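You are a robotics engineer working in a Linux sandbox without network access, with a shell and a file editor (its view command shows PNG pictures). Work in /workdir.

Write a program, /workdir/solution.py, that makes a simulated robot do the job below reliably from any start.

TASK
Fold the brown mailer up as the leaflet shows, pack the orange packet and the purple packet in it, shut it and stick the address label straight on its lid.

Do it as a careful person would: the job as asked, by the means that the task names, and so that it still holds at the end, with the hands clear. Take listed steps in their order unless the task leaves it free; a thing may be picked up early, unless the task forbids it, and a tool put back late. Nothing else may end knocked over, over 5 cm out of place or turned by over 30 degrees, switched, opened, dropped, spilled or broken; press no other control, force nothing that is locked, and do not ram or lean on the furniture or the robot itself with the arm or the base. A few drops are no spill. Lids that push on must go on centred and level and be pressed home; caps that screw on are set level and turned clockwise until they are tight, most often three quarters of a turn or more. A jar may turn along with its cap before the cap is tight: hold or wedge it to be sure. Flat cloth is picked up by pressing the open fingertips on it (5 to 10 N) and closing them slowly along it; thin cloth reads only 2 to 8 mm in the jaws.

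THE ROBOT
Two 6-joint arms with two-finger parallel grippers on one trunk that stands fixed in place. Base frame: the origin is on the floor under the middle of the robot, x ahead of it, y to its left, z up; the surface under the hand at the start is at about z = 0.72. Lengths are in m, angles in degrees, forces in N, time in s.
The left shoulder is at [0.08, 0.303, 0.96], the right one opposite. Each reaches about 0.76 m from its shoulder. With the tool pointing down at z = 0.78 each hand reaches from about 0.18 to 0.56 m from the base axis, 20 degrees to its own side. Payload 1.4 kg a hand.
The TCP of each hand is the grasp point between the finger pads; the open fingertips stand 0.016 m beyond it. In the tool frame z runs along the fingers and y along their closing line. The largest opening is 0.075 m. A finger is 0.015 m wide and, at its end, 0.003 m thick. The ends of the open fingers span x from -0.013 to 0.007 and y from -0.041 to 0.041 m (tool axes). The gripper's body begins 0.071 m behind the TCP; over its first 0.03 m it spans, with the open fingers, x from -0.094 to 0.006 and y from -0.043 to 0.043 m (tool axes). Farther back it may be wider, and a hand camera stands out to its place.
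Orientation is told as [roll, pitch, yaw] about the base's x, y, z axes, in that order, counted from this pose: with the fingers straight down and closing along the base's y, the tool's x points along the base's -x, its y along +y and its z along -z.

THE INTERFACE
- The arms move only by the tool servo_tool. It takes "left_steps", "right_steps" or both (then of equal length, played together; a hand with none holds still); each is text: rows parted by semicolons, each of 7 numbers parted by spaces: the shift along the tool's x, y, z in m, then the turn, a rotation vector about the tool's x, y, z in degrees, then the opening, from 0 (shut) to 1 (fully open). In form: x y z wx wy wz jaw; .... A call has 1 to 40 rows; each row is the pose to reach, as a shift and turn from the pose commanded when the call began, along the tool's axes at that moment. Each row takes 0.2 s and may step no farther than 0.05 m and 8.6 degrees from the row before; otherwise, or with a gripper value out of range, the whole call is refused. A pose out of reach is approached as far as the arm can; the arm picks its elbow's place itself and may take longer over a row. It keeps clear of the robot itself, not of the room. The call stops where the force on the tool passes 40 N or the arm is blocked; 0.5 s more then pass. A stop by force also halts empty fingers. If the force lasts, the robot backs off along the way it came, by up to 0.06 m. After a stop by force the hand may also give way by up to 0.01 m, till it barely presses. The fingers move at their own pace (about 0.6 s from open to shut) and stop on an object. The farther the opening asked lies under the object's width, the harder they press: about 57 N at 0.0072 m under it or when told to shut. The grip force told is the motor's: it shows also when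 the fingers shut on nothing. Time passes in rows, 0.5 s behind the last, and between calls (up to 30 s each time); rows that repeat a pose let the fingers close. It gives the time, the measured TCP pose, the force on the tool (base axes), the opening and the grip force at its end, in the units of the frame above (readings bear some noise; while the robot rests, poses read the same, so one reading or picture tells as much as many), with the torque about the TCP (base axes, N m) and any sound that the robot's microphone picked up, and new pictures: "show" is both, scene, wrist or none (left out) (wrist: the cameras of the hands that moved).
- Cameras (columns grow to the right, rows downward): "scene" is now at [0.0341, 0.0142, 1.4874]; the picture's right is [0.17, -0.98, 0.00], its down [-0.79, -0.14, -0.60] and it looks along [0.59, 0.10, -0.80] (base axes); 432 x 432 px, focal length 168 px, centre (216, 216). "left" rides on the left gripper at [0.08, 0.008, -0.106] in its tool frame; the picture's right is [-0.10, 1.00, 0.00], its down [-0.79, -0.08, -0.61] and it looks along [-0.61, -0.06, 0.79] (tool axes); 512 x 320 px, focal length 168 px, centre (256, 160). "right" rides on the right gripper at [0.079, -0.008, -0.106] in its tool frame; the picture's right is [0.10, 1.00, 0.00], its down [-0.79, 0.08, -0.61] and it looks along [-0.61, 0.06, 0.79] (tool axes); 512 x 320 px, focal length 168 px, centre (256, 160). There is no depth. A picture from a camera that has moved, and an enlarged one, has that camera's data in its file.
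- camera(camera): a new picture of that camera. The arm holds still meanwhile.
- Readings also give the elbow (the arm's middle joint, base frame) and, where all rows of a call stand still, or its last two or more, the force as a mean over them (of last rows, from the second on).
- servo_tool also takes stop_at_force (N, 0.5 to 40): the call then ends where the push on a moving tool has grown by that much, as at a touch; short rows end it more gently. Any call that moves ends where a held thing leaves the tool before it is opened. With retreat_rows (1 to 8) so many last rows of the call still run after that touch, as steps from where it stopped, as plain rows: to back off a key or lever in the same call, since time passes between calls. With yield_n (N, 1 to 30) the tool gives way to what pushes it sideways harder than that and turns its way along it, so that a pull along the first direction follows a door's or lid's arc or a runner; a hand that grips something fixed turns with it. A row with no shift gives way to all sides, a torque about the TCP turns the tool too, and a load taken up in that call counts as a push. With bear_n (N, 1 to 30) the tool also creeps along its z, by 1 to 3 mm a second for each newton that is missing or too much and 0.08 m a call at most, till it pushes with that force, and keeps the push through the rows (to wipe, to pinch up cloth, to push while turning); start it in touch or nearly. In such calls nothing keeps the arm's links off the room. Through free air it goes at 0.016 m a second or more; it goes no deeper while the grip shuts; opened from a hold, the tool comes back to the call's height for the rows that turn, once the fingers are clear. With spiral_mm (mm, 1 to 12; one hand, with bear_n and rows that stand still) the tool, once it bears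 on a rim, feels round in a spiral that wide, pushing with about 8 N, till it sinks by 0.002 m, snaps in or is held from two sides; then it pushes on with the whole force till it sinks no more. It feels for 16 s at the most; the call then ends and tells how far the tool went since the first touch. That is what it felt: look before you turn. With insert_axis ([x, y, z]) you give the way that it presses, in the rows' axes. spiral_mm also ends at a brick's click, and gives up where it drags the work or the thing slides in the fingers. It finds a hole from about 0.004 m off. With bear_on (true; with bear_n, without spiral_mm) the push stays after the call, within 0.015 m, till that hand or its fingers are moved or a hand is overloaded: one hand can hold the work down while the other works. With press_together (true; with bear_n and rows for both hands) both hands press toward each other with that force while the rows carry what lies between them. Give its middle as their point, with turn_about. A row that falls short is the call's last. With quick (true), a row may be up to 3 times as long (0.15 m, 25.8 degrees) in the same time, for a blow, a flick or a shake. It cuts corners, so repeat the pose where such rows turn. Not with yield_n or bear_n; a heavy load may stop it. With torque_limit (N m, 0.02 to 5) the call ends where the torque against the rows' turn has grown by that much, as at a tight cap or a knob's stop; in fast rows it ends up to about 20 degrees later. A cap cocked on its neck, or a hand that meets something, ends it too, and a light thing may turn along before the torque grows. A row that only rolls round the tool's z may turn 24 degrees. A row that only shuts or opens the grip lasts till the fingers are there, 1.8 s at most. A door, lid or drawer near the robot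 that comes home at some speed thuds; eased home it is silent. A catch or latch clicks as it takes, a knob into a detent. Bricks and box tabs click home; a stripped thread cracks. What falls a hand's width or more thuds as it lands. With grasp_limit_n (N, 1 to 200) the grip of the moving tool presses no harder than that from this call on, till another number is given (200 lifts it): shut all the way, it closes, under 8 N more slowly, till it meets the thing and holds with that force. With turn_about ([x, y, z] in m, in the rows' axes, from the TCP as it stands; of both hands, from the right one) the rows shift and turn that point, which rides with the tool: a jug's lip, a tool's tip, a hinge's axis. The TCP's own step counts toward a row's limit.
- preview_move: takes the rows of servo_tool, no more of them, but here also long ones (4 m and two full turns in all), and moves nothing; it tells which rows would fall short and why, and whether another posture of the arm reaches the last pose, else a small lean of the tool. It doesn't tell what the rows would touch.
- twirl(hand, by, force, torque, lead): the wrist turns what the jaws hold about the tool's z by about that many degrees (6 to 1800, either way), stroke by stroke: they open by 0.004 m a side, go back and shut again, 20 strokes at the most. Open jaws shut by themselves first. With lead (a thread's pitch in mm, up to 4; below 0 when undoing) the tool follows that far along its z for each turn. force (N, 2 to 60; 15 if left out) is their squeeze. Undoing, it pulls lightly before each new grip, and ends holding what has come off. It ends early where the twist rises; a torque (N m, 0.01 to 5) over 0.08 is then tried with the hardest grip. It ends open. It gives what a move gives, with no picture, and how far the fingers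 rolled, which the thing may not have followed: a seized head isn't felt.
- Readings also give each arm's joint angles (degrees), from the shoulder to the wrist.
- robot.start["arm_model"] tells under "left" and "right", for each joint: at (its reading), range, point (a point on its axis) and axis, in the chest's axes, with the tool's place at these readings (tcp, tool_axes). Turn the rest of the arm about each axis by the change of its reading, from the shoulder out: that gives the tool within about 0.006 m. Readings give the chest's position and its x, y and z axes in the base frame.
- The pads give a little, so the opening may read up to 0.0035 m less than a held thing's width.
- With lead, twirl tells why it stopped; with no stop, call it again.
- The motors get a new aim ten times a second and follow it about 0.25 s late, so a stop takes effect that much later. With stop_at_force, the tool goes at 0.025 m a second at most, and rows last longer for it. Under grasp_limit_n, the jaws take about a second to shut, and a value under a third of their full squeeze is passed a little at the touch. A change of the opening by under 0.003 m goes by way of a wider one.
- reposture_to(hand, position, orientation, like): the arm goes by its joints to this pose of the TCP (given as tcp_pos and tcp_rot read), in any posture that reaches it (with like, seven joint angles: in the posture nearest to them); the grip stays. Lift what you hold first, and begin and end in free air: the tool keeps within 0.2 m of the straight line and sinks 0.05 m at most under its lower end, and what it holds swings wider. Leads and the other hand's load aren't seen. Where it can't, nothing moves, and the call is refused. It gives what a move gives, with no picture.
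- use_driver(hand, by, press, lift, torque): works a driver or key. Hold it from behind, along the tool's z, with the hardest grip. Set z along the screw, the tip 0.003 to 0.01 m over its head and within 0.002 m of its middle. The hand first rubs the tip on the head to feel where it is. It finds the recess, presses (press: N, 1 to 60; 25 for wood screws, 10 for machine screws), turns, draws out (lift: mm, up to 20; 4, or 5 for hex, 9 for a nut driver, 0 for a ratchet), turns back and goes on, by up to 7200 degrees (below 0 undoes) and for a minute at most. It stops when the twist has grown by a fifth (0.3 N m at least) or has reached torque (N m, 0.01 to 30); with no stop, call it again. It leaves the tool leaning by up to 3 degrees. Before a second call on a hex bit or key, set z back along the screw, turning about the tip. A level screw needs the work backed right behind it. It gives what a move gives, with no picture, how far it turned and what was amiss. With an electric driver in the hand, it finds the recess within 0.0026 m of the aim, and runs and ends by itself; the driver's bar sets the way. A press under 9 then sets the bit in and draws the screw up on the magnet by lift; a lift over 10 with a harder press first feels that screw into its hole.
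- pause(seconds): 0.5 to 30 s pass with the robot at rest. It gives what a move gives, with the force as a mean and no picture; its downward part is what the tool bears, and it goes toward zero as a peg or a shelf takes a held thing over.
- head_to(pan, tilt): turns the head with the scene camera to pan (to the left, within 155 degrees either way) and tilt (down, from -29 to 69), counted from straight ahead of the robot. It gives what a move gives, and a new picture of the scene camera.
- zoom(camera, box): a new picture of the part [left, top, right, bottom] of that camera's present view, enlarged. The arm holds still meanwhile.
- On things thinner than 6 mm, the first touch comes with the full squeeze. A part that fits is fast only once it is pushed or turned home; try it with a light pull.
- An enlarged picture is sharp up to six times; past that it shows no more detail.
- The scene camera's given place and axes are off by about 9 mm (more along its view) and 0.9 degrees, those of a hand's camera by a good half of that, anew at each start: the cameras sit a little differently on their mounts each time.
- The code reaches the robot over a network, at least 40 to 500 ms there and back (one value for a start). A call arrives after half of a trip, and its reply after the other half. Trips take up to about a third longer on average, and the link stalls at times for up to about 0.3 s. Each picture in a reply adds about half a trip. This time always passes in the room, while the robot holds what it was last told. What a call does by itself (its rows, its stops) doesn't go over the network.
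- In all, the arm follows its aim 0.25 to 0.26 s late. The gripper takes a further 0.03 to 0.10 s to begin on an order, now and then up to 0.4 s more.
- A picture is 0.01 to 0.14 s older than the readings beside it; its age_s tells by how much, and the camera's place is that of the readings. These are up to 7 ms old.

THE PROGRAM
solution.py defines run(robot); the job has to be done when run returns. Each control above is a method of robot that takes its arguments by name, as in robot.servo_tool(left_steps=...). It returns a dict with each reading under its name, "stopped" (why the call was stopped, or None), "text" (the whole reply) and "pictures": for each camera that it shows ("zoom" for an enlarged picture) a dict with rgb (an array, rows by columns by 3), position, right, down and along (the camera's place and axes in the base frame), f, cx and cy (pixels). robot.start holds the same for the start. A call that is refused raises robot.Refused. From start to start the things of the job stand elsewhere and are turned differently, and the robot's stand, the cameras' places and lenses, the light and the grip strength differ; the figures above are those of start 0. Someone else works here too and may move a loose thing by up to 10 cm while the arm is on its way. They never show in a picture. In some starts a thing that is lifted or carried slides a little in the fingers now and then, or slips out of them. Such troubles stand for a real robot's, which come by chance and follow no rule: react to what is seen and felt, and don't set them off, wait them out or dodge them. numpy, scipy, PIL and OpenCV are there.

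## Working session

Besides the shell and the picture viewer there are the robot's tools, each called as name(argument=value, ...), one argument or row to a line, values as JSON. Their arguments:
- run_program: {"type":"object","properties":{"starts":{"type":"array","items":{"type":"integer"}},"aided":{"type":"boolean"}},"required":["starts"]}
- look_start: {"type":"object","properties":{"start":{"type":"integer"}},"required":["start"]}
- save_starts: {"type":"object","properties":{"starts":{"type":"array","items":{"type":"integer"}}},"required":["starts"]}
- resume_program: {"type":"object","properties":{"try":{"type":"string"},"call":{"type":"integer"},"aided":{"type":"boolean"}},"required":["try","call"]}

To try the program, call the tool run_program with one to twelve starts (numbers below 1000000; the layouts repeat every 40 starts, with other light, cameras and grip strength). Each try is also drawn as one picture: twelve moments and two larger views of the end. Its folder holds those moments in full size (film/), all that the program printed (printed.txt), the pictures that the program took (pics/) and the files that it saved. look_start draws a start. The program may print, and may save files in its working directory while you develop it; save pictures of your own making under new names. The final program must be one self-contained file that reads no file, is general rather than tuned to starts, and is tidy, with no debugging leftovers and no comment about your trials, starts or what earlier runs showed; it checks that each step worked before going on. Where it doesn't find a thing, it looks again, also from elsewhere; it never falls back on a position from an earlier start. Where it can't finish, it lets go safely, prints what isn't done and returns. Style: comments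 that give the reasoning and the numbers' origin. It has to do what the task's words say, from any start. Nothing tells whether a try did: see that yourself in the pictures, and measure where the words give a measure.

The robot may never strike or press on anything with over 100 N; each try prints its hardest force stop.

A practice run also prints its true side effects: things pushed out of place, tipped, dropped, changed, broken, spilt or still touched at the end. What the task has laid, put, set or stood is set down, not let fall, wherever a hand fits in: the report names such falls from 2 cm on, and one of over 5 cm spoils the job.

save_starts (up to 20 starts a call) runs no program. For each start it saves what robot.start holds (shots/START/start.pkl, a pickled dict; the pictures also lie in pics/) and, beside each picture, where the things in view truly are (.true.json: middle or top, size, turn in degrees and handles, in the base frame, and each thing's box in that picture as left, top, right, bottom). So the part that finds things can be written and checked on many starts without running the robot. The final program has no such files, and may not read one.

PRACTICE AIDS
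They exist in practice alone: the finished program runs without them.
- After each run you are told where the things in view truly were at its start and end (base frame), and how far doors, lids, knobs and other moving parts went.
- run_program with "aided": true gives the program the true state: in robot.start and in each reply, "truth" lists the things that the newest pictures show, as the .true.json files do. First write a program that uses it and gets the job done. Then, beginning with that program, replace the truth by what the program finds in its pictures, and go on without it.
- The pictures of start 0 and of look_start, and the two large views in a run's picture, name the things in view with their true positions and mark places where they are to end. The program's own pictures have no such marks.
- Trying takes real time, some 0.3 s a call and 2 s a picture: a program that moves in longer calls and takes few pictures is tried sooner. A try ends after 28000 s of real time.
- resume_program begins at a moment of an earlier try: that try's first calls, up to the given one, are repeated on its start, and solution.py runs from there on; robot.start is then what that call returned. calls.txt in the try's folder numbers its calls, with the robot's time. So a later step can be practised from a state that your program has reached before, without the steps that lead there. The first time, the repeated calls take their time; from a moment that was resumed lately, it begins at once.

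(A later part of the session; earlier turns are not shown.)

run_program(
  starts=[84,91,105,96,98,99,100,102,103,104,107,108],
  aided=true,
)

```text
start 84: the program ran to its end; ended at 1260 s after 563 calls; force stops 1, the hardest at 43 N; side effects: none; picture: runs/134_start84/film.png
truly, at the start (base frame, m): brown mailer middle [0.482, 0.138, 0.721], turned 153.0 degrees; orange packet middle [0.371, 0.377, 0.728], turned -80.0 degrees; brown mailer inside top [0.48, 0.135, 0.723], turned 153.0 degrees; purple packet middle [0.54, 0.371, 0.728], turned 140.0 degrees; address label middle [0.551, -0.284, 0.795], turned -58.0 degrees; brown mailer right inner wall middle [0.329, 0.217, 0.721], turned to 0.0 degrees (shut 90.0, open 0.0); brown mailer right wall top middle [0.356, 0.203, 0.721], turned to 0.0 degrees (shut 90.0, open 0.0); brown mailer right outer wall middle [0.384, 0.189, 0.721], turned to -0.0 degrees (shut 90.0, open 0.0); brown mailer right front ear middle [0.427, 0.255, 0.721], turned to -0.0 degrees (shut 90.0, open 0.0); brown mailer right back ear middle [0.355, 0.115, 0.721], turned to 0.0 degrees (shut 90.0, open 0.0); brown mailer front wall middle [0.519, 0.209, 0.721], turned to 0.0 degrees (shut 90.0, open 0.0); brown mailer right lid wing middle [0.328, 0.039, 0.721], turned to 0.0 degrees (shut 90.0, open 0.0); brown mailer tuck flap middle [0.375, -0.069, 0.721], turned to -0.0 degrees (shut 90.0, open 0.0); brown mailer back wall middle [0.445, 0.067, 0.721], turned to -0.0 degrees (shut 90.0, open 0.0); brown mailer lid middle [0.41, -0.003, 0.721], turned to -0.0 degrees (shut 90.0, open 0.0); brown mailer left lid wing middle [0.491, -0.045, 0.721], turned to 0.0 degrees (shut 90.0, open 0.0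)
truly, at the end (base frame, m): brown mailer middle [0.36, 0.046, 0.721], turned -79.0 degrees; brown mailer inside top [0.364, 0.046, 0.723], turned -79.0 degrees; purple packet middle [0.364, 0.041, 0.747], turned 103.0 degrees; brown mailer back wall middle [0.411, 0.055, 0.749], turned to 91.4 degrees (shut 90.0, open 0.0); brown mailer lid middle [0.37, 0.047, 0.806], turned to 53.1 degrees (shut 90.0, open 0.0); brown mailer right inner wall middle [0.375, -0.029, 0.75], turned to 97.2 degrees (shut 90.0, open 0.0); brown mailer right lid wing middle [0.371, -0.024, 0.79], turned to 93.9 degrees (shut 90.0, open 0.0); brown mailer right wall top middle [0.375, -0.033, 0.777], turned to 82.0 degrees (shut 90.0, open 0.0); brown mailer left inner wall middle [0.346, 0.121, 0.75], turned to 95.7 degrees (shut 90.0, open 0.0); brown mailer right outer wall middle [0.376, -0.036, 0.749], turned to 89.5 degrees (shut 90.0, open 0.0); brown mailer left lid wing middle [0.344, 0.114, 0.79], turned to 94.3 degrees (shut 90.0, open 0.0); brown mailer left wall top middle [0.345, 0.124, 0.777], turned to 83.5 degrees (shut 90.0, open 0.0); brown mailer left outer wall middle [0.344, 0.128, 0.749], turned to 89.5 degrees (shut 90.0, open 0.0); brown mailer front wall middle [0.309, 0.036, 0.749], turned to 90.6 degrees (shut 90.0, open 0.0); brown mailer tuck flap middle [0.306, 0.035, 0.829], turned to 51.1 degrees (shut 90.0, open 0.0); label feeder middle [0.591, -0.258, 0.757], turned -58.0 degrees
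truly, parts that move: brown mailer right inner wall turns from 90 (shut) to 0 (open) degrees: 0 at the start, -3.5 to 99.6 on the way, 97.2 at the end; brown mailer right wall top turns from 90 (shut) to 0 (open) degrees: 0 at the start, -0.7 to 98.9 on the way, 82 at the end; brown mailer right outer wall turns from 90 (shut) to 0 (open) degrees: -0 at the start, -0.1 to 90.5 on the way, 89.5 at the end; brown mailer right front ear turns from 90 (shut) to 0 (open) degrees: -0 at the start, -36.3 to 155.8 on the way, 89.5 at the end; brown mailer right back ear turns from 90 (shut) to 0 (open) degrees: 0 at the start, -27.8 to 153.5 on the way, 89.5 at the end; brown mailer front wall turns from 90 (shut) to 0 (open) degrees: 0 at the start, 0 to 148.7 on the way, 90.6 at the end; brown mailer right lid wing turns from 90 (shut) to 0 (open) degrees: 0 at the start, 0 to 163.7 on the way, 93.9 at the end; brown mailer tuck flap turns from 90 (shut) to 0 (open) degrees: -0 at the start, -1.1 to 120 on the way, 51.1 at the end

start 91: the program ran to its end; ended at 1234 s after 522 calls; force stops 1, the hardest at 40 N; side effects: none; picture: runs/134_start91/film.png
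truly, at the start (base frame, m): brown mailer middle [0.381, 0.195, 0.721], turned -105.0 degrees; orange packet middle [0.262, 0.349, 0.728], turned -152.0 degrees; brown mailer inside top [0.385, 0.194, 0.723], turned -105.0 degrees; purple packet middle [0.554, 0.339, 0.728], turned 84.0 degrees; address label middle [0.343, -0.269, 0.795], turned -105.0 degrees; brown mailer left front ear middle [0.332, 0.315, 0.721], turned to -0.0 degrees (shut 90.0, open 0.0); brown mailer right inner wall middle [0.336, 0.029, 0.721], turned to 0.0 degrees (shut 90.0, open 0.0); brown mailer right wall top middle [0.344, 0.058, 0.721], turned to 0.0 degrees (shut 90.0, open 0.0); brown mailer left outer wall middle [0.41, 0.302, 0.721], turned to -0.0 degrees (shut 90.0, open 0.0); brown mailer front wall middle [0.304, 0.216, 0.721], turned to 0.0 degrees (shut 90.0, open 0.0); brown mailer left wall top middle [0.418, 0.332, 0.721], turned to 0.0 degrees (shut 90.0, open 0.0); brown mailer right front ear middle [0.278, 0.116, 0.721], turned to -0.0 degrees (shut 90.0, open 0.0); brown mailer right outer wall middle [0.352, 0.088, 0.721], turned to -0.0 degrees (shut 90.0, open 0.0); brown mailer left inner wall middle [0.426, 0.361, 0.721], turned to 0.0 degrees (shut 90.0, open 0.0); brown mailer right back ear middle [0.43, 0.075, 0.721], turned to 0.0 degrees (shut 90.0, open 0.0); brown mailer left back ear middle [0.483, 0.274, 0.721], turned to 0.0 degrees (shut 90.0, open 0.0)
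truly, at the end (base frame, m): brown mailer middle [0.409, -0.019, 0.721], turned -68.0 degrees; purple packet middle [0.415, -0.019, 0.747], turned -69.0 degrees; address label middle [0.418, -0.038, 0.776], turned -69.0 degrees; die spring middle [0.26, -0.584, 0.73], turned -90.0 degrees; side guide middle [0.35, -0.56, 0.728], turned -90.0 degrees; pin cap middle [0.28, 0.635, 0.738], turned -47.0 degrees; die spring middle [0.26, -0.636, 0.73], turned -90.0 degrees; label feeder middle [0.389, -0.281, 0.757], turned -105.0 degrees; axle cap middle [0.345, 0.634, 0.742], turned 81.0 degrees; side guide middle [0.35, -0.61, 0.728], turned -90.0 degrees; feed block middle [0.455, -0.575, 0.738], turned -90.0 degrees; die spring middle [0.26, -0.688, 0.73], turned -90.0 degrees; pressure bar middle [0.355, -0.67, 0.726], turned -90.0 degrees; wooden hub middle [0.29, 0.715, 0.746], turned -118.0 degrees; bobbin cradle middle [0.365, 0.68, 0.73], turned -90.0 degrees; paper bobbin middle [0.42, 0.71, 0.777], turned -118.0 degrees
truly, parts that move: brown mailer left front ear turns from 90 (shut) to 0 (open) degrees: -0 at the start, -50.9 to 157.6 on the way, 89.4 at the end; brown mailer right inner wall turns from 90 (shut) to 0 (open) degrees: 0 at the start, -6 to 98.5 on the way, 92.1 at the end; brown mailer right wall top turns from 90 (shut) to 0 (open) degrees: 0 at the start, -0.7 to 98.3 on the way, 87.2 at the end; brown mailer left outer wall turns from 90 (shut) to 0 (open) degrees: -0 at the start, -0.1 to 90.7 on the way, 89.5 at the end; brown mailer front wall turns from 90 (shut) to 0 (open) degrees: 0 at the start, 0 to 152.5 on the way, 88.9 at the end; brown mailer left wall top turns from 90 (shut) to 0 (open) degrees: 0 at the start, -0.5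 to 98.1 on the way, 81.7 at the end; brown mailer right front ear turns from 90 (shut) to 0 (open) degrees: -0 at the start, -50.9 to 153.5 on the way, 89.4 at the end; brown mailer right outer wall turns from 90 (shut) to 0 (open) degrees: -0 at the start, -0.1 to 90.5 on the way, 89.5 at the end

start 105: the program ran to its end; ended at 1292 s after 633 calls; force stops 0; side effects: none; picture: runs/134_start105/film.png
truly, at the start (base frame, m): brown mailer middle [0.375, -0.019, 0.721], turned -14.0 degrees; orange packet middle [0.558, 0.291, 0.728], turned -128.0 degrees; brown mailer inside top [0.376, -0.015, 0.723], turned -14.0 degrees; purple packet middle [0.275, 0.292, 0.728], turned -151.0 degrees; address label middle [0.332, -0.317, 0.795], turned -61.0 degrees; brown mailer left lid wing middle [0.325, 0.158, 0.721], turned to 0.0 degrees (shut 90.0, open 0.0); brown mailer front wall middle [0.355, -0.096, 0.721], turned to 0.0 degrees (shut 90.0, open 0.0); brown mailer lid middle [0.414, 0.135, 0.721], turned to -0.0 degrees (shut 90.0, open 0.0); brown mailer tuck flap middle [0.432, 0.207, 0.721], turned to -0.0 degrees (shut 90.0, open 0.0); label feeder middle [0.374, -0.294, 0.757], turned -61.0 degrees; brown mailer right front ear middle [0.455, -0.121, 0.721], turned to -0.0 degrees (shut 90.0, open 0.0); brown mailer left back ear middle [0.295, 0.083, 0.721], turned to 0.0 degrees (shut 90.0, open 0.0); brown mailer back wall middle [0.395, 0.059, 0.721], turned to -0.0 degrees (shut 90.0, open 0.0); brown mailer left front ear middle [0.256, -0.07, 0.721], turned to -0.0 degrees (shut 90.0, open 0.0); brown mailer right lid wing middle [0.503, 0.113, 0.721], turned to 0.0 degrees (shut 90.0, open 0.0); brown mailer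 right outer wall middle [0.482, -0.046, 0.721], turned to -0.0 degrees (shut 90.0, open 0.0)
truly, at the end (base frame, m): brown mailer middle [0.394, -0.018, 0.721], turned -66.0 degrees; purple packet middle [0.394, -0.023, 0.747], turned 116.0 degrees; address label middle [0.401, -0.036, 0.776], turned -67.0 degrees; pin cap middle [0.23, 0.585, 0.738], turned -47.0 degrees; axle cap middle [0.295, 0.584, 0.742], turned 81.0 degrees; side guide middle [0.3, -0.61, 0.728], turned -90.0 degrees; die spring middle [0.21, -0.634, 0.73], turned -90.0 degrees; label feeder middle [0.374, -0.294, 0.757], turned -61.0 degrees; wooden hub middle [0.24, 0.665, 0.746], turned -118.0 degrees; bobbin cradle middle [0.315, 0.63, 0.73], turned -90.0 degrees; paper bobbin middle [0.37, 0.66, 0.777], turned -118.0 degrees; side guide middle [0.3, -0.66, 0.728], turned -90.0 degrees; die spring middle [0.21, -0.686, 0.73], turned -90.0 degrees; feed block middle [0.405, -0.625, 0.738], turned -90.0 degrees; pressure bar middle [0.305, -0.72, 0.726], turned -90.0 degrees; die spring middle [0.21, -0.738, 0.73], turned -90.0 degrees
truly, parts that move: brown mailer left lid wing turns from 90 (shut) to 0 (open) degrees: 0 at the start, -0.1 to 165.3 on the way, 97 at the end; brown mailer front wall turns from 90 (shut) to 0 (open) degrees: 0 at the start, 0 to 147.5 on the way, 87.3 at the end; brown mailer lid turns from 90 (shut) to 0 (open) degrees: -0 at the start, -4.4 to 93.9 on the way, 93.8 at the end; brown mailer tuck flap turns from 90 (shut) to 0 (open) degrees: -0 at the start, -0.5 to 115.2 on the way, 85.4 at the end; brown mailer right front ear turns from 90 (shut) to 0 (open) degrees: -0 at the start, -30.8 to 151.6 on the way, 89.4 at the end; brown mailer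 left back ear turns from 90 (shut) to 0 (open) degrees: 0 at the start, -27.8 to 146.9 on the way, 89.4 at the end; brown mailer back wall turns from 90 (shut) to 0 (open) degrees: -0 at the start, -0.1 to 148.1 on the way, 88.8 at the end; brown mailer left front ear turns from 90 (shut) to 0 (open) degrees: -0 at the start, -30.8 to 161 on the way, 89.4 at the end

start 96: the program ran to its end; ended at 1118 s after 514 calls; force stops 2, the hardest at 40 N; side effects: none; picture: runs/134_start96/film.png
truly, at the start (base frame, m): brown mailer middle [0.436, 0.038, 0.721], turned -109.0 degrees; orange packet middle [0.446, 0.305, 0.728], turned -179.0 degrees; brown mailer inside top [0.439, 0.036, 0.723], turned -109.0 degrees; purple packet middle [0.652, 0.266, 0.728], turned -162.0 degrees; address label middle [0.491, -0.339, 0.795], turned -67.0 degrees; brown mailer right inner wall middle [0.379, -0.125, 0.721], turned to 0.0 degrees (shut 90.0, open 0.0); brown mailer right wall top middle [0.389, -0.096, 0.721], turned to 0.0 degrees (shut 90.0, open 0.0); brown mailer left front ear middle [0.396, 0.161, 0.721], turned to -0.0 degrees (shut 90.0, open 0.0); brown mailer right outer wall middle [0.399, -0.067, 0.721], turned to -0.0 degrees (shut 90.0, open 0.0); brown mailer right front ear middle [0.327, -0.033, 0.721], turned to -0.0 degrees (shut 90.0, open 0.0); brown mailer right back ear middle [0.476, -0.085, 0.721], turned to 0.0 degrees (shut 90.0, open 0.0); brown mailer left wall top middle [0.483, 0.171, 0.721], turned to 0.0 degrees (shut 90.0, open 0.0); brown mailer front wall middle [0.361, 0.064, 0.721], turned to 0.0 degrees (shut 90.0, open 0.0); brown mailer left outer wall middle [0.472, 0.142, 0.721], turned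 to -0.0 degrees (shut 90.0, open 0.0); brown mailer left inner wall middle [0.493, 0.2, 0.721], turned to 0.0 degrees (shut 90.0, open 0.0); brown mailer right lid wing middle [0.555, -0.102, 0.721], turned to 0.0 degrees (shut 90.0, open 0.0)
truly, at the end (base frame, m): brown mailer middle [0.414, -0.03, 0.721], turned -66.0 degrees; purple packet middle [0.416, -0.034, 0.747], turned 115.0 degrees; address label middle [0.423, -0.046, 0.776], turned -65.0 degrees; axle cap middle [0.445, 0.534, 0.742], turned 81.0 degrees; wooden hub middle [0.39, 0.615, 0.746], turned -118.0 degrees; bobbin cradle middle [0.465, 0.58, 0.73], turned -90.0 degrees; die spring middle [0.36, -0.684, 0.73], turned -90.0 degrees; paper bobbin middle [0.52, 0.61, 0.777], turned -118.0 degrees; side guide middle [0.45, -0.66, 0.728], turned -90.0 degrees; die spring middle [0.36, -0.736, 0.73], turned -90.0 degrees; label feeder middle [0.535, -0.321, 0.757], turned -67.0 degrees; side guide middle [0.45, -0.71, 0.728], turned -90.0 degrees; die spring middle [0.36, -0.788, 0.73], turned -90.0 degrees; feed block middle [0.555, -0.675, 0.738], turned -90.0 degrees; pressure bar middle [0.455, -0.77, 0.726], turned -90.0 degrees
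truly, parts that move: brown mailer right inner wall turns from 90 (shut) to 0 (open) degrees: 0 at the start, -4.2 to 100 on the way, 97.7 at the end; brown mailer right wall top turns from 90 (shut) to 0 (open) degrees: 0 at the start, -0.6 to 98.5 on the way, 81.4 at the end; brown mailer left front ear turns from 90 (shut) to 0 (open) degrees: -0 at the start, -30.1 to 155.7 on the way, 89.4 at the end; brown mailer right outer wall turns from 90 (shut) to 0 (open) degrees: -0 at the start, -0.7 to 90.5 on the way, 89.5 at the end; brown mailer right front ear turns from 90 (shut) to 0 (open) degrees: -0 at the start, -30.1 to 154.9 on the way, 89.4 at the end; brown mailer right back ear turns from 90 (shut) to 0 (open) degrees: 0 at the start, -21 to 149.3 on the way, 89.4 at the end; brown mailer left wall top turns from 90 (shut) to 0 (open) degrees: 0 at the start, -0.5 to 98.8 on the way, 81.6 at the end; brown mailer front wall turns from 90 (shut) to 0 (open) degrees: 0 at the start, 0 to 147.4 on the way, 87.7 at the end

start 98: the program ran to its end; ended at 1233 s after 547 calls; force stops 1, the hardest at 40 N; side effects: none; picture: runs/134_start98/film.png
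truly, at the start (base frame, m): brown mailer middle [0.363, -0.038, 0.721], turned -59.0 degrees; orange packet middle [0.452, 0.246, 0.728], turned 162.0 degrees; brown mailer inside top [0.367, -0.036, 0.723], turned -59.0 degrees; purple packet middle [0.609, 0.259, 0.728], turned 72.0 degrees; address label middle [0.343, -0.341, 0.795], turned -67.0 degrees; brown mailer front wall middle [0.295, -0.079, 0.721], turned to 0.0 degrees (shut 90.0, open 0.0); brown mailer right front ear middle [0.349, -0.167, 0.721], turned to -0.0 degrees (shut 90.0, open 0.0); brown mailer right outer wall middle [0.421, -0.133, 0.721], turned to -0.0 degrees (shut 90.0, open 0.0); brown mailer left front ear middle [0.243, 0.009, 0.721], turned to -0.0 degrees (shut 90.0, open 0.0); brown mailer right wall top middle [0.437, -0.159, 0.721], turned to 0.0 degrees (shut 90.0, open 0.0); brown mailer back wall middle [0.432, 0.004, 0.721], turned to -0.0 degrees (shut 90.0, open 0.0); brown mailer left outer wall middle [0.306, 0.057, 0.721], turned to -0.0 degrees (shut 90.0, open 0.0); brown mailer left lid wing middle [0.452, 0.123, 0.721], turned to 0.0 degrees (shut 90.0, open 0.0); brown mailer left back ear middle [0.377, 0.091, 0.721], turned to 0.0 degrees (shut 90.0, open 0.0); brown mailer right inner wall middle [0.453, -0.185, 0.721], turned to 0.0 degrees (shut 90.0, open 0.0); brown mailer right back ear middle [0.484, -0.085, 0.721], turned to 0.0 degrees (shut 90.0, open 0.0)
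truly, at the end (base frame, m): brown mailer middle [0.397, -0.031, 0.721], turned -71.0 degrees; purple packet middle [0.398, -0.037, 0.747], turned -71.0 degrees; address label middle [0.404, -0.048, 0.776], turned -71.0 degrees; pin cap middle [0.33, 0.585, 0.738], turned -47.0 degrees; label feeder middle [0.388, -0.322, 0.757], turned -67.0 degrees; axle cap middle [0.395, 0.584, 0.742], turned 81.0 degrees; die spring middle [0.31, -0.634, 0.73], turned -90.0 degrees; wooden hub middle [0.34, 0.665, 0.746], turned -118.0 degrees; side guide middle [0.4, -0.61, 0.728], turned -90.0 degrees; die spring middle [0.31, -0.686, 0.73], turned -90.0 degrees; bobbin cradle middle [0.415, 0.63, 0.73], turned -90.0 degrees; side guide middle [0.4, -0.66, 0.728], turned -90.0 degrees; paper bobbin middle [0.47, 0.66, 0.777], turned -118.0 degrees; die spring middle [0.31, -0.738, 0.73], turned -90.0 degrees; feed block middle [0.505, -0.625, 0.738], turned -90.0 degrees; pressure bar middle [0.405, -0.72, 0.726], turned -90.0 degrees
truly, parts that move: brown mailer front wall turns from 90 (shut) to 0 (open) degrees: 0 at the start, 0 to 147.4 on the way, 87.5 at the end; brown mailer right front ear turns from 90 (shut) to 0 (open) degrees: -0 at the start, -30.1 to 154.5 on the way, 89.4 at the end; brown mailer right outer wall turns from 90 (shut) to 0 (open) degrees: -0 at the start, -0.1 to 90.5 on the way, 89.5 at the end; brown mailer left front ear turns from 90 (shut) to 0 (open) degrees: -0 at the start, -30.1 to 159.2 on the way, 89.4 at the end; brown mailer right wall top turns from 90 (shut) to 0 (open) degrees: 0 at the start, -0.6 to 99 on the way, 80.7 at the end; brown mailer back wall turns from 90 (shut) to 0 (open) degrees: -0 at the start, -0.1 to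 146.5 on the way, 88.7 at the end; brown mailer left outer wall turns from 90 (shut) to 0 (open) degrees: -0 at the start, -0 to 91.6 on the way, 89.5 at the end; brown mailer left lid wing turns from 90 (shut) to 0 (open) degrees: 0 at the start, -0.1 to 167.9 on the way, 99.1 at the end

start 99: the program ran to its end; ended at 601 s after 278 calls; force stops 2, the hardest at 47 N; side effects: ord mailer right inner is still touched; picture: runs/134_start99/film.png
truly, at the start (base frame, m): brown mailer middle [0.528, 0.09, 0.721], turned 123.0 degrees; orange packet middle [0.692, 0.199, 0.728], turned 155.0 degrees; brown mailer inside top [0.525, 0.087, 0.723], turned 123.0 degrees; purple packet middle [0.624, 0.329, 0.728], turned 163.0 degrees; address label middle [0.464, -0.233, 0.795], turned -91.0 degrees; brown mailer tuck flap middle [0.333, -0.038, 0.721], turned to -0.0 degrees (shut 90.0, open 0.0); brown mailer lid middle [0.395, 0.003, 0.721], turned to -0.0 degrees (shut 90.0, open 0.0); brown mailer right inner wall middle [0.434, 0.234, 0.721], turned to 0.0 degrees (shut 90.0, open 0.0); brown mailer left lid wing middle [0.445, -0.074, 0.721], turned to 0.0 degrees (shut 90.0, open 0.0); brown mailer right wall top middle [0.451, 0.208, 0.721], turned to 0.0 degrees (shut 90.0, open 0.0); brown mailer right back ear middle [0.406, 0.133, 0.721], turned to 0.0 degrees (shut 90.0, open 0.0); brown mailer right lid wing middle [0.344, 0.08, 0.721], turned to 0.0 degrees (shut 90.0, open 0.0); brown mailer right outer wall middle [0.467, 0.183, 0.721], turned to -0.0 degrees (shut 90.0, open 0.0); brown mailer back wall middle [0.461, 0.046, 0.721], turned to -0.0 degrees (shut 90.0, open 0.0); brown mailer right front ear middle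 [0.538, 0.219, 0.721], turned to -0.0 degrees (shut 90.0, open 0.0); label feeder middle [0.512, -0.234, 0.757], turned -91.0 degrees
truly, at the end (base frame, m): brown mailer middle [0.405, 0.123, 0.722], turned -85.0 degrees; orange packet middle [0.72, 0.247, 0.728], turned 155.0 degrees; brown mailer inside top [0.409, 0.124, 0.723], turned -85.0 degrees; purple packet middle [0.624, 0.329, 0.728], turned 163.0 degrees; address label middle [0.464, -0.233, 0.795], turned -91.0 degrees; brown mailer right inner wall middle [0.419, -0.048, 0.721], turned to 0.6 degrees (shut 90.0, open 0.0); brown mailer right wall top middle [0.417, -0.018, 0.721], turned to -0.6 degrees (shut 90.0, open 0.0); brown mailer right outer wall middle [0.414, 0.013, 0.721], turned to -0.0 degrees (shut 90.0, open 0.0); brown mailer right front ear middle [0.354, 0.017, 0.747], turned to -12.6 degrees (shut 90.0, open 0.0); brown mailer right back ear middle [0.491, 0.027, 0.728], turned to 0.5 degrees (shut 90.0, open 0.0); brown mailer left lid wing middle [0.552, 0.228, 0.749], turned to 0.4 degrees (shut 90.0, open 0.0); brown mailer left back ear middle [0.474, 0.232, 0.728], turned to 0.1 degrees (shut 90.0, open 0.0); brown mailer front wall middle [0.351, 0.119, 0.749], turned to 86.7 degrees (shut 90.0, open 0.0); brown mailer right lid wing middle [0.567, 0.045, 0.749], turned to 0.3 degrees (shut 90.0, open 0.0); brown mailer left inner wall middle [0.39, 0.295, 0.722], turned to 0.2 degrees (shut 90.0, open 0.0); brown mailer left wall top middle [0.393, 0.265, 0.722], turned to -0.3 degrees (shut 90.0, open 0.0)
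truly, parts that move: brown mailer tuck flap turns from 90 (shut) to 0 (open) degrees: -0 at the start, -0 to 0.4 on the way, 0.3 at the end; brown mailer lid turns from 90 (shut) to 0 (open) degrees: -0 at the start, -0.1 to 0.2 on the way, 0.1 at the end; brown mailer right inner wall turns from 90 (shut) to 0 (open) degrees: 0 at the start, 0 to 0.6 on the way, 0.6 at the end; brown mailer left lid wing turns from 90 (shut) to 0 (open) degrees: 0 at the start, 0 to 0.5 on the way, 0.4 at the end; brown mailer right wall top turns from 90 (shut) to 0 (open) degrees: 0 at the start, -0.6 to 0.6 on the way, -0.6 at the end; brown mailer right back ear turns from 90 (shut) to 0 (open) degrees: 0 at the start, 0 to 0.7 on the way, 0.5 at the end; brown mailer right lid wing turns from 90 (shut) to 0 (open) degrees: 0 at the start, -0.1 to 0.5 on the way, 0.3 at the end; brown mailer right outer wall turns from 90 (shut) to 0 (open) degrees: -0 at the start, -0.1 to 4.1 on the way, -0 at the end

start 100: the program ran to its end; ended at 1181 s after 483 calls; force stops 2, the hardest at 40 N; side effects: none; picture: runs/134_start100/film.png
truly, at the start (base frame, m): brown mailer middle [0.439, -0.009, 0.721], turned -97.0 degrees; orange packet middle [0.381, 0.242, 0.728], turned -114.0 degrees; brown mailer inside top [0.443, -0.009, 0.723], turned -97.0 degrees; purple packet middle [0.612, 0.164, 0.728], turned -21.0 degrees; address label middle [0.555, -0.336, 0.795], turned -105.0 degrees; brown mailer left front ear middle [0.374, 0.103, 0.721], turned to -0.0 degrees (shut 90.0, open 0.0); brown mailer right wall top middle [0.422, -0.15, 0.721], turned to 0.0 degrees (shut 90.0, open 0.0); brown mailer right inner wall middle [0.418,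 -0.18, 0.721], turned to 0.0 degrees (shut 90.0, open 0.0); brown mailer right front ear middle [0.349, -0.101, 0.721], turned to -0.0 degrees (shut 90.0, open 0.0); brown mailer right outer wall middle [0.426, -0.119, 0.721], turned to -0.0 degrees (shut 90.0, open 0.0); brown mailer left wall top middle [0.456, 0.132, 0.721], turned to 0.0 degrees (shut 90.0, open 0.0); brown mailer left outer wall middle [0.453, 0.101, 0.721], turned to -0.0 degrees (shut 90.0, open 0.0); brown mailer left inner wall middle [0.46, 0.162, 0.721], turned to 0.0 degrees (shut 90.0, open 0.0); brown mailer front wall middle [0.36, 0.001, 0.721], turned to 0.0 degrees (shut 90.0, open 0.0); brown mailer right back ear middle [0.505, -0.121, 0.721], turned to 0.0 degrees (shut 90.0, open 0.0); brown mailer left back ear middle [0.53, 0.083, 0.721], turned to 0.0 degrees (shut 90.0, open 0.0)
truly, at the end (base frame, m): brown mailer middle [0.406, -0.01, 0.721], turned -62.0 degrees; purple packet middle [0.407, -0.013, 0.747], turned -61.0 degrees; address label middle [0.42, -0.025, 0.776], turned -62.0 degrees; pin cap middle [0.38, 0.585, 0.738], turned -47.0 degrees; die spring middle [0.36, -0.634, 0.73], turned -90.0 degrees; axle cap middle [0.445, 0.584, 0.742], turned 81.0 degrees; wooden hub middle [0.39, 0.665, 0.746], turned -118.0 degrees; side guide middle [0.45, -0.61, 0.728], turned -90.0 degrees; die spring middle [0.36, -0.686, 0.73], turned -90.0 degrees; side guide middle [0.45, -0.66, 0.728], turned -90.0 degrees; bobbin cradle middle [0.465, 0.63, 0.73], turned -90.0 degrees; die spring middle [0.36, -0.738, 0.73], turned -90.0 degrees; paper bobbin middle [0.52, 0.66, 0.777], turned -118.0 degrees; pressure bar middle [0.455, -0.72, 0.726], turned -90.0 degrees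; feed block middle [0.555, -0.625, 0.738], turned -90.0 degrees; label feeder middle [0.602, -0.348, 0.757], turned -104.0 degrees
truly, parts that move: brown mailer left front ear turns from 90 (shut) to 0 (open) degrees: -0 at the start, -32.6 to 156 on the way, 89.4 at the end; brown mailer right wall top turns from 90 (shut) to 0 (open) degrees: 0 at the start, -0.5 to 98 on the way, 80.2 at the end; brown mailer right inner wall turns from 90 (shut) to 0 (open) degrees: 0 at the start, -3.4 to 105.6 on the way, 99 at the end; brown mailer right front ear turns from 90 (shut) to 0 (open) degrees: -0 at the start, -32.6 to 153.5 on the way, 89.4 at the end; brown mailer right outer wall turns from 90 (shut) to 0 (open) degrees: -0 at the start, -0.1 to 90.6 on the way, 89.5 at the end; brown mailer left wall top turns from 90 (shut) to 0 (open) degrees: 0 at the start, -0.6 to 98.5 on the way, 82.6 at the end; brown mailer left outer wall turns from 90 (shut) to 0 (open) degrees: -0 at the start, -0.3 to 90.6 on the way, 89.5 at the end; brown mailer left inner wall turns from 90 (shut) to 0 (open) degrees: 0 at the start, -4.6 to 102.2 on the way, 96.6 at the end

start 102: the program ran to its end; ended at 1124 s after 515 calls; force stops 1, the hardest at 40 N; side effects: none; picture: runs/134_start102/film.png
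truly, at the start (base frame, m): brown mailer middle [0.427, -0.106, 0.721], turned -19.0 degrees; orange packet middle [0.515, 0.342, 0.728], turned -21.0 degrees; brown mailer inside top [0.428, -0.102, 0.723], turned -19.0 degrees; purple packet middle [0.359, 0.213, 0.728], turned -128.0 degrees; address label middle [0.569, -0.327, 0.795], turned -63.0 degrees; brown mailer left front ear middle [0.304, -0.147, 0.721], turned to -0.0 degrees (shut 90.0, open 0.0); brown mailer left outer wall middle [0.322, -0.07, 0.721], turned to -0.0 degrees (shut 90.0, open 0.0); brown mailer left wall top middle [0.293, -0.06, 0.721], turned to 0.0 degrees (shut 90.0, open 0.0); brown mailer left inner wall middle [0.264, -0.05, 0.721], turned to 0.0 degrees (shut 90.0, open 0.0); brown mailer front wall middle [0.401, -0.181, 0.721], turned to 0.0 degrees (shut 90.0, open 0.0); brown mailer left back ear middle [0.355, 0.002, 0.721], turned to 0.0 degrees (shut 90.0, open 0.0); brown mailer back wall middle [0.453, -0.03, 0.721], turned to -0.0 degrees (shut 90.0, open 0.0); brown mailer left lid wing middle [0.391, 0.074, 0.721], turned to 0.0 degrees (shut 90.0, open 0.0); brown mailer right front ear middle [0.499, -0.213, 0.721], turned to -0.0 degrees (shut 90.0, open 0.0); brown mailer right outer wall middle [0.532, -0.142, 0.721], turned to -0.0 degrees (shut 90.0, open 0.0); brown mailer lid middle [0.478, 0.044, 0.721], turned to -0.0 degrees (shut 90.0, open 0.0)
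truly, at the end (base frame, m): brown mailer middle [0.398, -0.026, 0.721], turned -67.0 degrees; purple packet middle [0.398, -0.029, 0.747], turned 113.0 degrees; address label middle [0.409, -0.042, 0.776], turned -68.0 degrees; axle cap middle [0.395, 0.534, 0.742], turned 81.0 degrees; wooden hub middle [0.34, 0.615, 0.746], turned -118.0 degrees; bobbin cradle middle [0.415, 0.58, 0.73], turned -90.0 degrees; paper bobbin middle [0.47, 0.61, 0.777], turned -118.0 degrees; die spring middle [0.31, -0.684, 0.73], turned -90.0 degrees; side guide middle [0.4, -0.66, 0.728], turned -90.0 degrees; die spring middle [0.31, -0.736, 0.73], turned -90.0 degrees; side guide middle [0.4, -0.71, 0.728], turned -90.0 degrees; die spring middle [0.31, -0.788, 0.73], turned -90.0 degrees; feed block middle [0.505, -0.675, 0.738], turned -90.0 degrees; pressure bar middle [0.405, -0.77, 0.726], turned -90.0 degrees
truly, parts that move: brown mailer left front ear turns from 90 (shut) to 0 (open) degrees: -0 at the start, -34.7 to 150.4 on the way, 89.4 at the end; brown mailer left outer wall turns from 90 (shut) to 0 (open) degrees: -0 at the start, -0.1 to 90.5 on the way, 89.6 at the end; brown mailer left wall top turns from 90 (shut) to 0 (open) degrees: 0 at the start, -0.4 to 99.2 on the way, 80.7 at the end; brown mailer left inner wall turns from 90 (shut) to 0 (open) degrees: 0 at the start, -3.4 to 100.6 on the way, 98.4 at the end; brown mailer front wall turns from 90 (shut) to 0 (open) degrees: 0 at the start, 0 to 148.4 on the way, 88.1 at the end; brown mailer left back ear turns from 90 (shut) to 0 (open) degrees: 0 at the start, -27.4 to 154.5 on the way, 89.5 at the end; brown mailer back wall turns from 90 (shut) to 0 (open) degrees: -0 at the start, -0.1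 to 147.6 on the way, 90.3 at the end; brown mailer left lid wing turns from 90 (shut) to 0 (open) degrees: 0 at the start, 0 to 166.3 on the way, 97.5 at the end

start 103: the program ran to its end; ended at 1212 s after 544 calls; force stops 2, the hardest at 44 N; side effects: none; picture: runs/134_start103/film.png
truly, at the start (base frame, m): brown mailer middle [0.433, 0.009, 0.721], turned 106.0 degrees; orange packet middle [0.628, 0.418, 0.728], turned 123.0 degrees; brown mailer inside top [0.429, 0.008, 0.723], turned 106.0 degrees; purple packet middle [0.481, 0.415, 0.728], turned -111.0 degrees; address label middle [0.406, -0.289, 0.795], turned -93.0 degrees; brown mailer left lid wing middle [0.304, -0.122, 0.721], turned to 0.0 degrees (shut 90.0, open 0.0); brown mailer left back ear middle [0.385, -0.111, 0.721], turned to 0.0 degrees (shut 90.0, open 0.0); brown mailer lid middle [0.28, -0.033, 0.721], turned to -0.0 degrees (shut 90.0, open 0.0); brown mailer back wall middle [0.355, -0.012, 0.721], turned to -0.0 degrees (shut 90.0, open 0.0); brown mailer right inner wall middle [0.386, 0.175, 0.721], turned to 0.0 degrees (shut 90.0, open 0.0); brown mailer right wall top middle [0.395, 0.146, 0.721], turned to 0.0 degrees (shut 90.0, open 0.0); brown mailer tuck flap middle [0.208, -0.053, 0.721], turned to -0.0 degrees (shut 90.0, open 0.0); brown mailer left outer wall middle [0.463, -0.097, 0.721], turned to -0.0 degrees (shut 90.0, open 0.0); brown mailer right outer wall middle [0.403, 0.116, 0.721], turned to -0.0 degrees (shut 90.0, open 0.0); brown mailer right back ear middle [0.329, 0.087, 0.721], turned to 0.0 degrees (shut 90.0, open 0.0); brown mailer left wall top middle [0.471, -0.127, 0.721], turned to 0.0 degrees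 (shut 90.0, open 0.0)
truly, at the end (base frame, m): brown mailer middle [0.398, -0.008, 0.721], turned -67.0 degrees; purple packet middle [0.4, -0.014, 0.747], turned 113.0 degrees; address label middle [0.407, -0.025, 0.776], turned -67.0 degrees; die spring middle [0.36, -0.584, 0.73], turned -90.0 degrees; die spring middle [0.36, -0.636, 0.73], turned -90.0 degrees; pin cap middle [0.38, 0.635, 0.738], turned -47.0 degrees; side guide middle [0.45, -0.56, 0.728], turned -90.0 degrees; label feeder middle [0.454, -0.291, 0.757], turned -93.0 degrees; side guide middle [0.45, -0.61, 0.728], turned -90.0 degrees; die spring middle [0.36, -0.688, 0.73], turned -90.0 degrees; axle cap middle [0.445, 0.634, 0.742], turned 81.0 degrees; pressure bar middle [0.455, -0.67, 0.726], turned -90.0 degrees; die spring middle [0.36, -0.74, 0.73], turned -90.0 degrees; feed block middle [0.555, -0.575, 0.738], turned -90.0 degrees; bobbin cradle middle [0.465, 0.68, 0.73], turned -90.0 degrees; pressure bar middle [0.455, -0.73, 0.726], turned -90.0 degrees
truly, parts that move: brown mailer left lid wing turns from 90 (shut) to 0 (open) degrees: 0 at the start, -0.1 to 165.8 on the way, 96 at the end; brown mailer left back ear turns from 90 (shut) to 0 (open) degrees: 0 at the start, -17.1 to 152.6 on the way, 89.4 at the end; brown mailer lid turns from 90 (shut) to 0 (open) degrees: -0 at the start, -4.6 to 95.7 on the way, 95.7 at the end; brown mailer back wall turns from 90 (shut) to 0 (open) degrees: -0 at the start, -0.2 to 143.9 on the way, 86.8 at the end; brown mailer right inner wall turns from 90 (shut) to 0 (open) degrees: 0 at the start, -3.4 to 100.3 on the way, 95.3 at the end; brown mailer right wall top turns from 90 (shut) to 0 (open) degrees: 0 at the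 start, -0.6 to 98.1 on the way, 83.9 at the end; brown mailer tuck flap turns from 90 (shut) to 0 (open) degrees: -0 at the start, -0.9 to 124.7 on the way, 83.1 at the end; brown mailer left outer wall turns from 90 (shut) to 0 (open) degrees: -0 at the start, -0.1 to 90.9 on the way, 89.4 at the end

start 104: the program ran to its end; ended at 1295 s after 527 calls; force stops 1, the hardest at 40 N; side effects: none; picture: runs/134_start104/film.png
truly, at the start (base frame, m): brown mailer middle [0.433, -0.056, 0.721], turned 10.0 degrees; orange packet middle [0.445, 0.303, 0.728], turned 131.0 degrees; brown mailer inside top [0.432, -0.052, 0.723], turned 10.0 degrees; purple packet middle [0.596, 0.128, 0.728], turned 154.0 degrees; address label middle [0.338, -0.422, 0.795], turned -67.0 degrees; brown mailer left lid wing middle [0.314, 0.084, 0.721], turned to 0.0 degrees (shut 90.0, open 0.0); brown mailer left front ear middle [0.346, -0.152, 0.721], turned to -0.0 degrees (shut 90.0, open 0.0); brown mailer left wall top middle [0.294, -0.081, 0.721], turned to -0.0 degrees (shut 90.0, open 0.0); brown mailer left outer wall middle [0.324, -0.076, 0.721], turned to 0.0 degrees (shut 90.0, open 0.0); brown mailer left inner wall middle [0.264, -0.087, 0.721], turned to -0.0 degrees (shut 90.0, open 0.0); brown mailer tuck flap middle [0.392, 0.173, 0.721], turned to -0.0 degrees (shut 90.0, open 0.0); brown mailer lid middle [0.405, 0.1, 0.721], turned to -0.0 degrees (shut 90.0, open 0.0); brown mailer left back ear middle [0.318, 0.003, 0.721], turned to 0.0 degrees (shut 90.0, open 0.0); brown mailer front wall middle [0.447, -0.135, 0.721], turned to -0.0 degrees (shut 90.0, open 0.0); brown mailer back wall middle [0.419, 0.023, 0.721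], turned to -0.0 degrees (shut 90.0, open 0.0); brown mailer right lid wing middle [0.495, 0.117, 0.721], turned to 0.0 degrees (shut 90.0, open 0.0)
truly, at the end (base frame, m): brown mailer middle [0.406, -0.035, 0.721], turned -67.0 degrees; purple packet middle [0.402, -0.036, 0.747], turned 113.0 degrees; address label middle [0.412, -0.054, 0.776], turned -68.0 degrees; label feeder middle [0.383, -0.404, 0.757], turned -67.0 degrees; axle cap middle [0.395, 0.534, 0.742], turned 81.0 degrees; wooden hub middle [0.34, 0.615, 0.746], turned -118.0 degrees; bobbin cradle middle [0.415, 0.58, 0.73], turned -90.0 degrees; paper bobbin middle [0.47, 0.61, 0.777], turned -118.0 degrees; die spring middle [0.31, -0.684, 0.73], turned -90.0 degrees; side guide middle [0.4, -0.66, 0.728], turned -90.0 degrees; die spring middle [0.31, -0.736, 0.73], turned -90.0 degrees; side guide middle [0.4, -0.71, 0.728], turned -90.0 degrees; die spring middle [0.31, -0.788, 0.73], turned -90.0 degrees; feed block middle [0.505, -0.675, 0.738], turned -90.0 degrees; pressure bar middle [0.405, -0.77, 0.726], turned -90.0 degrees; brown mailer right wall top middle [0.436, -0.109, 0.777], turned to 80.7 degrees (shut 90.0, open 0.0)
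truly, parts that move: brown mailer left lid wing turns from 90 (shut) to 0 (open) degrees: 0 at the start, 0 to 166.6 on the way, 97.5 at the end; brown mailer left front ear turns from 90 (shut) to 0 (open) degrees: -0 at the start, -30.5 to 158 on the way, 89.4 at the end; brown mailer left wall top turns from 90 (shut) to 0 (open) degrees: -0 at the start, -0.4 to 99 on the way, 80.9 at the end; brown mailer left outer wall turns from 90 (shut) to 0 (open) degrees: 0 at the start, -0.1 to 91 on the way, 89.5 at the end; brown mailer left inner wall turns from 90 (shut) to 0 (open) degrees: -0 at the start, -3.6 to 104.3 on the way, 98.2 at the end; brown mailer tuck flap turns from 90 (shut) to 0 (open) degrees: -0 at the start, -1.4 to 126.7 on the way, 84.4 at the end; brown mailer lid turns from 90 (shut) to 0 (open) degrees: -0 at the start, -5.1 to 94.8 on the way, 94.6 at the end; brown mailer left back ear turns from 90 (shut) to 0 (open) degrees: 0 at the start, -24.8 to 149.3 on the way, 89.4 at the end

start 107: the program ran to its end; ended at 1210 s after 505 calls; force stops 0; side effects: none; picture: runs/134_start107/film.png
truly, at the start (base frame, m): brown mailer middle [0.343, 0.047, 0.721], turned -159.0 degrees; orange packet middle [0.349, 0.325, 0.728], turned 180.0 degrees; brown mailer inside top [0.344, 0.043, 0.723], turned -159.0 degrees; purple packet middle [0.565, 0.293, 0.728], turned -71.0 degrees; address label middle [0.371, -0.349, 0.795], turned -81.0 degrees; brown mailer right back ear middle [0.275, -0.063, 0.721], turned to 0.0 degrees (shut 90.0, open 0.0); brown mailer right lid wing middle [0.314, -0.134, 0.721], turned to 0.0 degrees (shut 90.0, open 0.0); brown mailer back wall middle [0.372, -0.028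, 0.721], turned to -0.0 degrees (shut 90.0, open 0.0); brown mailer lid middle [0.399, -0.101, 0.721], turned to -0.0 degrees (shut 90.0, open 0.0); brown mailer right outer wall middle [0.239, 0.008, 0.721], turned to -0.0 degrees (shut 90.0, open 0.0); brown mailer right wall top middle [0.21, -0.003, 0.721], turned to -0.0 degrees (shut 90.0, open 0.0); brown mailer tuck flap middle [0.426, -0.171, 0.721], turned to -0.0 degrees (shut 90.0, open 0.0); brown mailer right inner wall middle [0.182, -0.014, 0.721], turned to -0.0 degrees (shut 90.0, open 0.0); brown mailer left lid wing middle [0.486, -0.069, 0.721], turned to 0.0 degrees (shut 90.0, open 0.0); brown mailer left back ear middle [0.467, 0.01, 0.721], turned to 0.0 degrees (shut 90.0, open 0.0); brown mailer right front ear middle [0.219, 0.084, 0.721], turned to -0.0 degrees (shut 90.0, open 0.0)
truly, at the end (base frame, m): brown mailer middle [0.395, -0.03, 0.721], turned -69.0 degrees; orange packet middle [0.412, -0.036, 0.731], turned 112.0 degrees; purple packet middle [0.402, -0.041, 0.747], turned -69.0 degrees; address label middle [0.401, -0.047, 0.776], turned -70.0 degrees; pin cap middle [0.28, 0.585, 0.738], turned -47.0 degrees; axle cap middle [0.345, 0.584, 0.742], turned 81.0 degrees; die spring middle [0.26, -0.634, 0.73], turned -90.0 degrees; label feeder middle [0.418, -0.342, 0.757], turned -81.0 degrees; side guide middle [0.35, -0.61, 0.728], turned -90.0 degrees; wooden hub middle [0.29, 0.665, 0.746], turned -118.0 degrees; bobbin cradle middle [0.365, 0.63, 0.73], turned -90.0 degrees; die spring middle [0.26, -0.686, 0.73], turned -90.0 degrees; paper bobbin middle [0.42, 0.66, 0.777], turned -118.0 degrees; side guide middle [0.35, -0.66, 0.728], turned -90.0 degrees; feed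 block middle [0.455, -0.625, 0.738], turned -90.0 degrees; die spring middle [0.26, -0.738, 0.73], turned -90.0 degrees
truly, parts that move: brown mailer right back ear turns from 90 (shut) to 0 (open) degrees: 0 at the start, -11.4 to 151.5 on the way, 89.5 at the end; brown mailer right lid wing turns from 90 (shut) to 0 (open) degrees: 0 at the start, -0.1 to 161.3 on the way, 91.3 at the end; brown mailer back wall turns from 90 (shut) to 0 (open) degrees: -0 at the start, -0.1 to 141.6 on the way, 91.4 at the end; brown mailer lid turns from 90 (shut) to 0 (open) degrees: -0 at the start, -4.9 to 91.2 on the way, 91.2 at the end; brown mailer right outer wall turns from 90 (shut) to 0 (open) degrees: -0 at the start, -0.1 to 90.5 on the way, 89.5 at the end; brown mailer right wall top turns from 90 (shut) to 0 (open) degrees: -0 at the start, -0.6 to 91.9 on the way, 84.3 at the end; brown mailer tuck flap turns from 90 (shut) to 0 (open) degrees: -0 at the start, -1.4 to 121 on the way, 88.2 at the end; brown mailer right inner wall turns from 90 (shut) to 0 (open) degrees: -0 at the start, -5.8 to 98.7 on the way, 94.9 at the end

start 108: the program ran to its end; ended at 999 s after 475 calls; force stops 3, the hardest at 40 N; side effects: none; picture: runs/134_start108/film.png
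truly, at the start (base frame, m): brown mailer middle [0.392, 0.026, 0.721], turned -84.0 degrees; orange packet middle [0.443, 0.39, 0.728], turned 49.0 degrees; brown mailer inside top [0.396, 0.027, 0.723], turned -84.0 degrees; purple packet middle [0.504, 0.242, 0.728], turned -173.0 degrees; address label middle [0.443, -0.29, 0.795], turned -108.0 degrees; brown mailer left inner wall middle [0.374, 0.197, 0.721], turned to 0.0 degrees (shut 90.0, open 0.0); brown mailer left wall top middle [0.377, 0.167, 0.721], turned to 0.0 degrees (shut 90.0, open 0.0); brown mailer left outer wall middle [0.38, 0.137, 0.721], turned to -0.0 degrees (shut 90.0, open 0.0); brown mailer left front ear middle [0.303, 0.12, 0.721], turned to -0.0 degrees (shut 90.0, open 0.0); brown mailer left back ear middle [0.459, 0.137, 0.721], turned to 0.0 degrees (shut 90.0, open 0.0); brown mailer right front ear middle [0.324, -0.084, 0.721], turned to -0.0 degrees (shut 90.0, open 0.0); brown mailer front wall middle [0.312, 0.018, 0.721], turned to 0.0 degrees (shut 90.0, open 0.0); brown mailer right outer wall middle [0.403, -0.084, 0.721], turned to -0.0 degrees (shut 90.0, open 0.0); brown mailer right wall top middle [0.406, -0.115, 0.721], turned to 0.0 degrees (shut 90.0, open 0.0); brown mailer back wall middle [0.471, 0.035, 0.721], turned to -0.0 degrees (shut 90.0, open 0.0); brown mailer left lid wing middle [0.54, 0.134, 0.721], turned to 0.0 degrees (shut 90.0, open 0.0)
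truly, at the end (base frame, m): brown mailer middle [0.402, -0.02, 0.721], turned -67.0 degrees; purple packet middle [0.404, -0.025, 0.747], turned 113.0 degrees; address label middle [0.413, -0.036, 0.776], turned -67.0 degrees; die spring middle [0.31, -0.584, 0.73], turned -90.0 degrees; side guide middle [0.4, -0.56, 0.728], turned -90.0 degrees; die spring middle [0.31, -0.636, 0.73], turned -90.0 degrees; axle cap middle [0.395, 0.634, 0.742], turned 81.0 degrees; side guide middle [0.4, -0.61, 0.728], turned -90.0 degrees; die spring middle [0.31, -0.688, 0.73], turned -90.0 degrees; wooden hub middle [0.34, 0.715, 0.746], turned -118.0 degrees; label feeder middle [0.488, -0.305, 0.757], turned -108.0 degrees; pressure bar middle [0.405, -0.67, 0.726], turned -90.0 degrees; feed block middle [0.505, -0.575, 0.738], turned -90.0 degrees; bobbin cradle middle [0.415, 0.68, 0.73], turned -90.0 degrees; die spring middle [0.31, -0.74, 0.73], turned -90.0 degrees; paper bobbin middle [0.47, 0.71, 0.777], turned -118.0 degrees
truly, parts that move: brown mailer left inner wall turns from 90 (shut) to 0 (open) degrees: 0 at the start, -3.4 to 109.3 on the way, 97.6 at the end; brown mailer left wall top turns from 90 (shut) to 0 (open) degrees: 0 at the start, -0.3 to 98.7 on the way, 81.6 at the end; brown mailer left outer wall turns from 90 (shut) to 0 (open) degrees: -0 at the start, -0 to 90.9 on the way, 89.5 at the end; brown mailer left front ear turns from 90 (shut) to 0 (open) degrees: -0 at the start, -27.9 to 157 on the way, 89.4 at the end; brown mailer left back ear turns from 90 (shut) to 0 (open) degrees: 0 at the start, -22.7 to 147.1 on the way, 89.4 at the end; brown mailer right front ear turns from 90 (shut) to 0 (open) degrees: -0 at the start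, -27.9 to 151.6 on the way, 89.4 at the end; brown mailer front wall turns from 90 (shut) to 0 (open) degrees: 0 at the start, 0 to 146.3 on the way, 85.5 at the end; brown mailer right outer wall turns from 90 (shut) to 0 (open) degrees: -0 at the start, -0.3 to 90.5 on the way, 89.5 at the end
```

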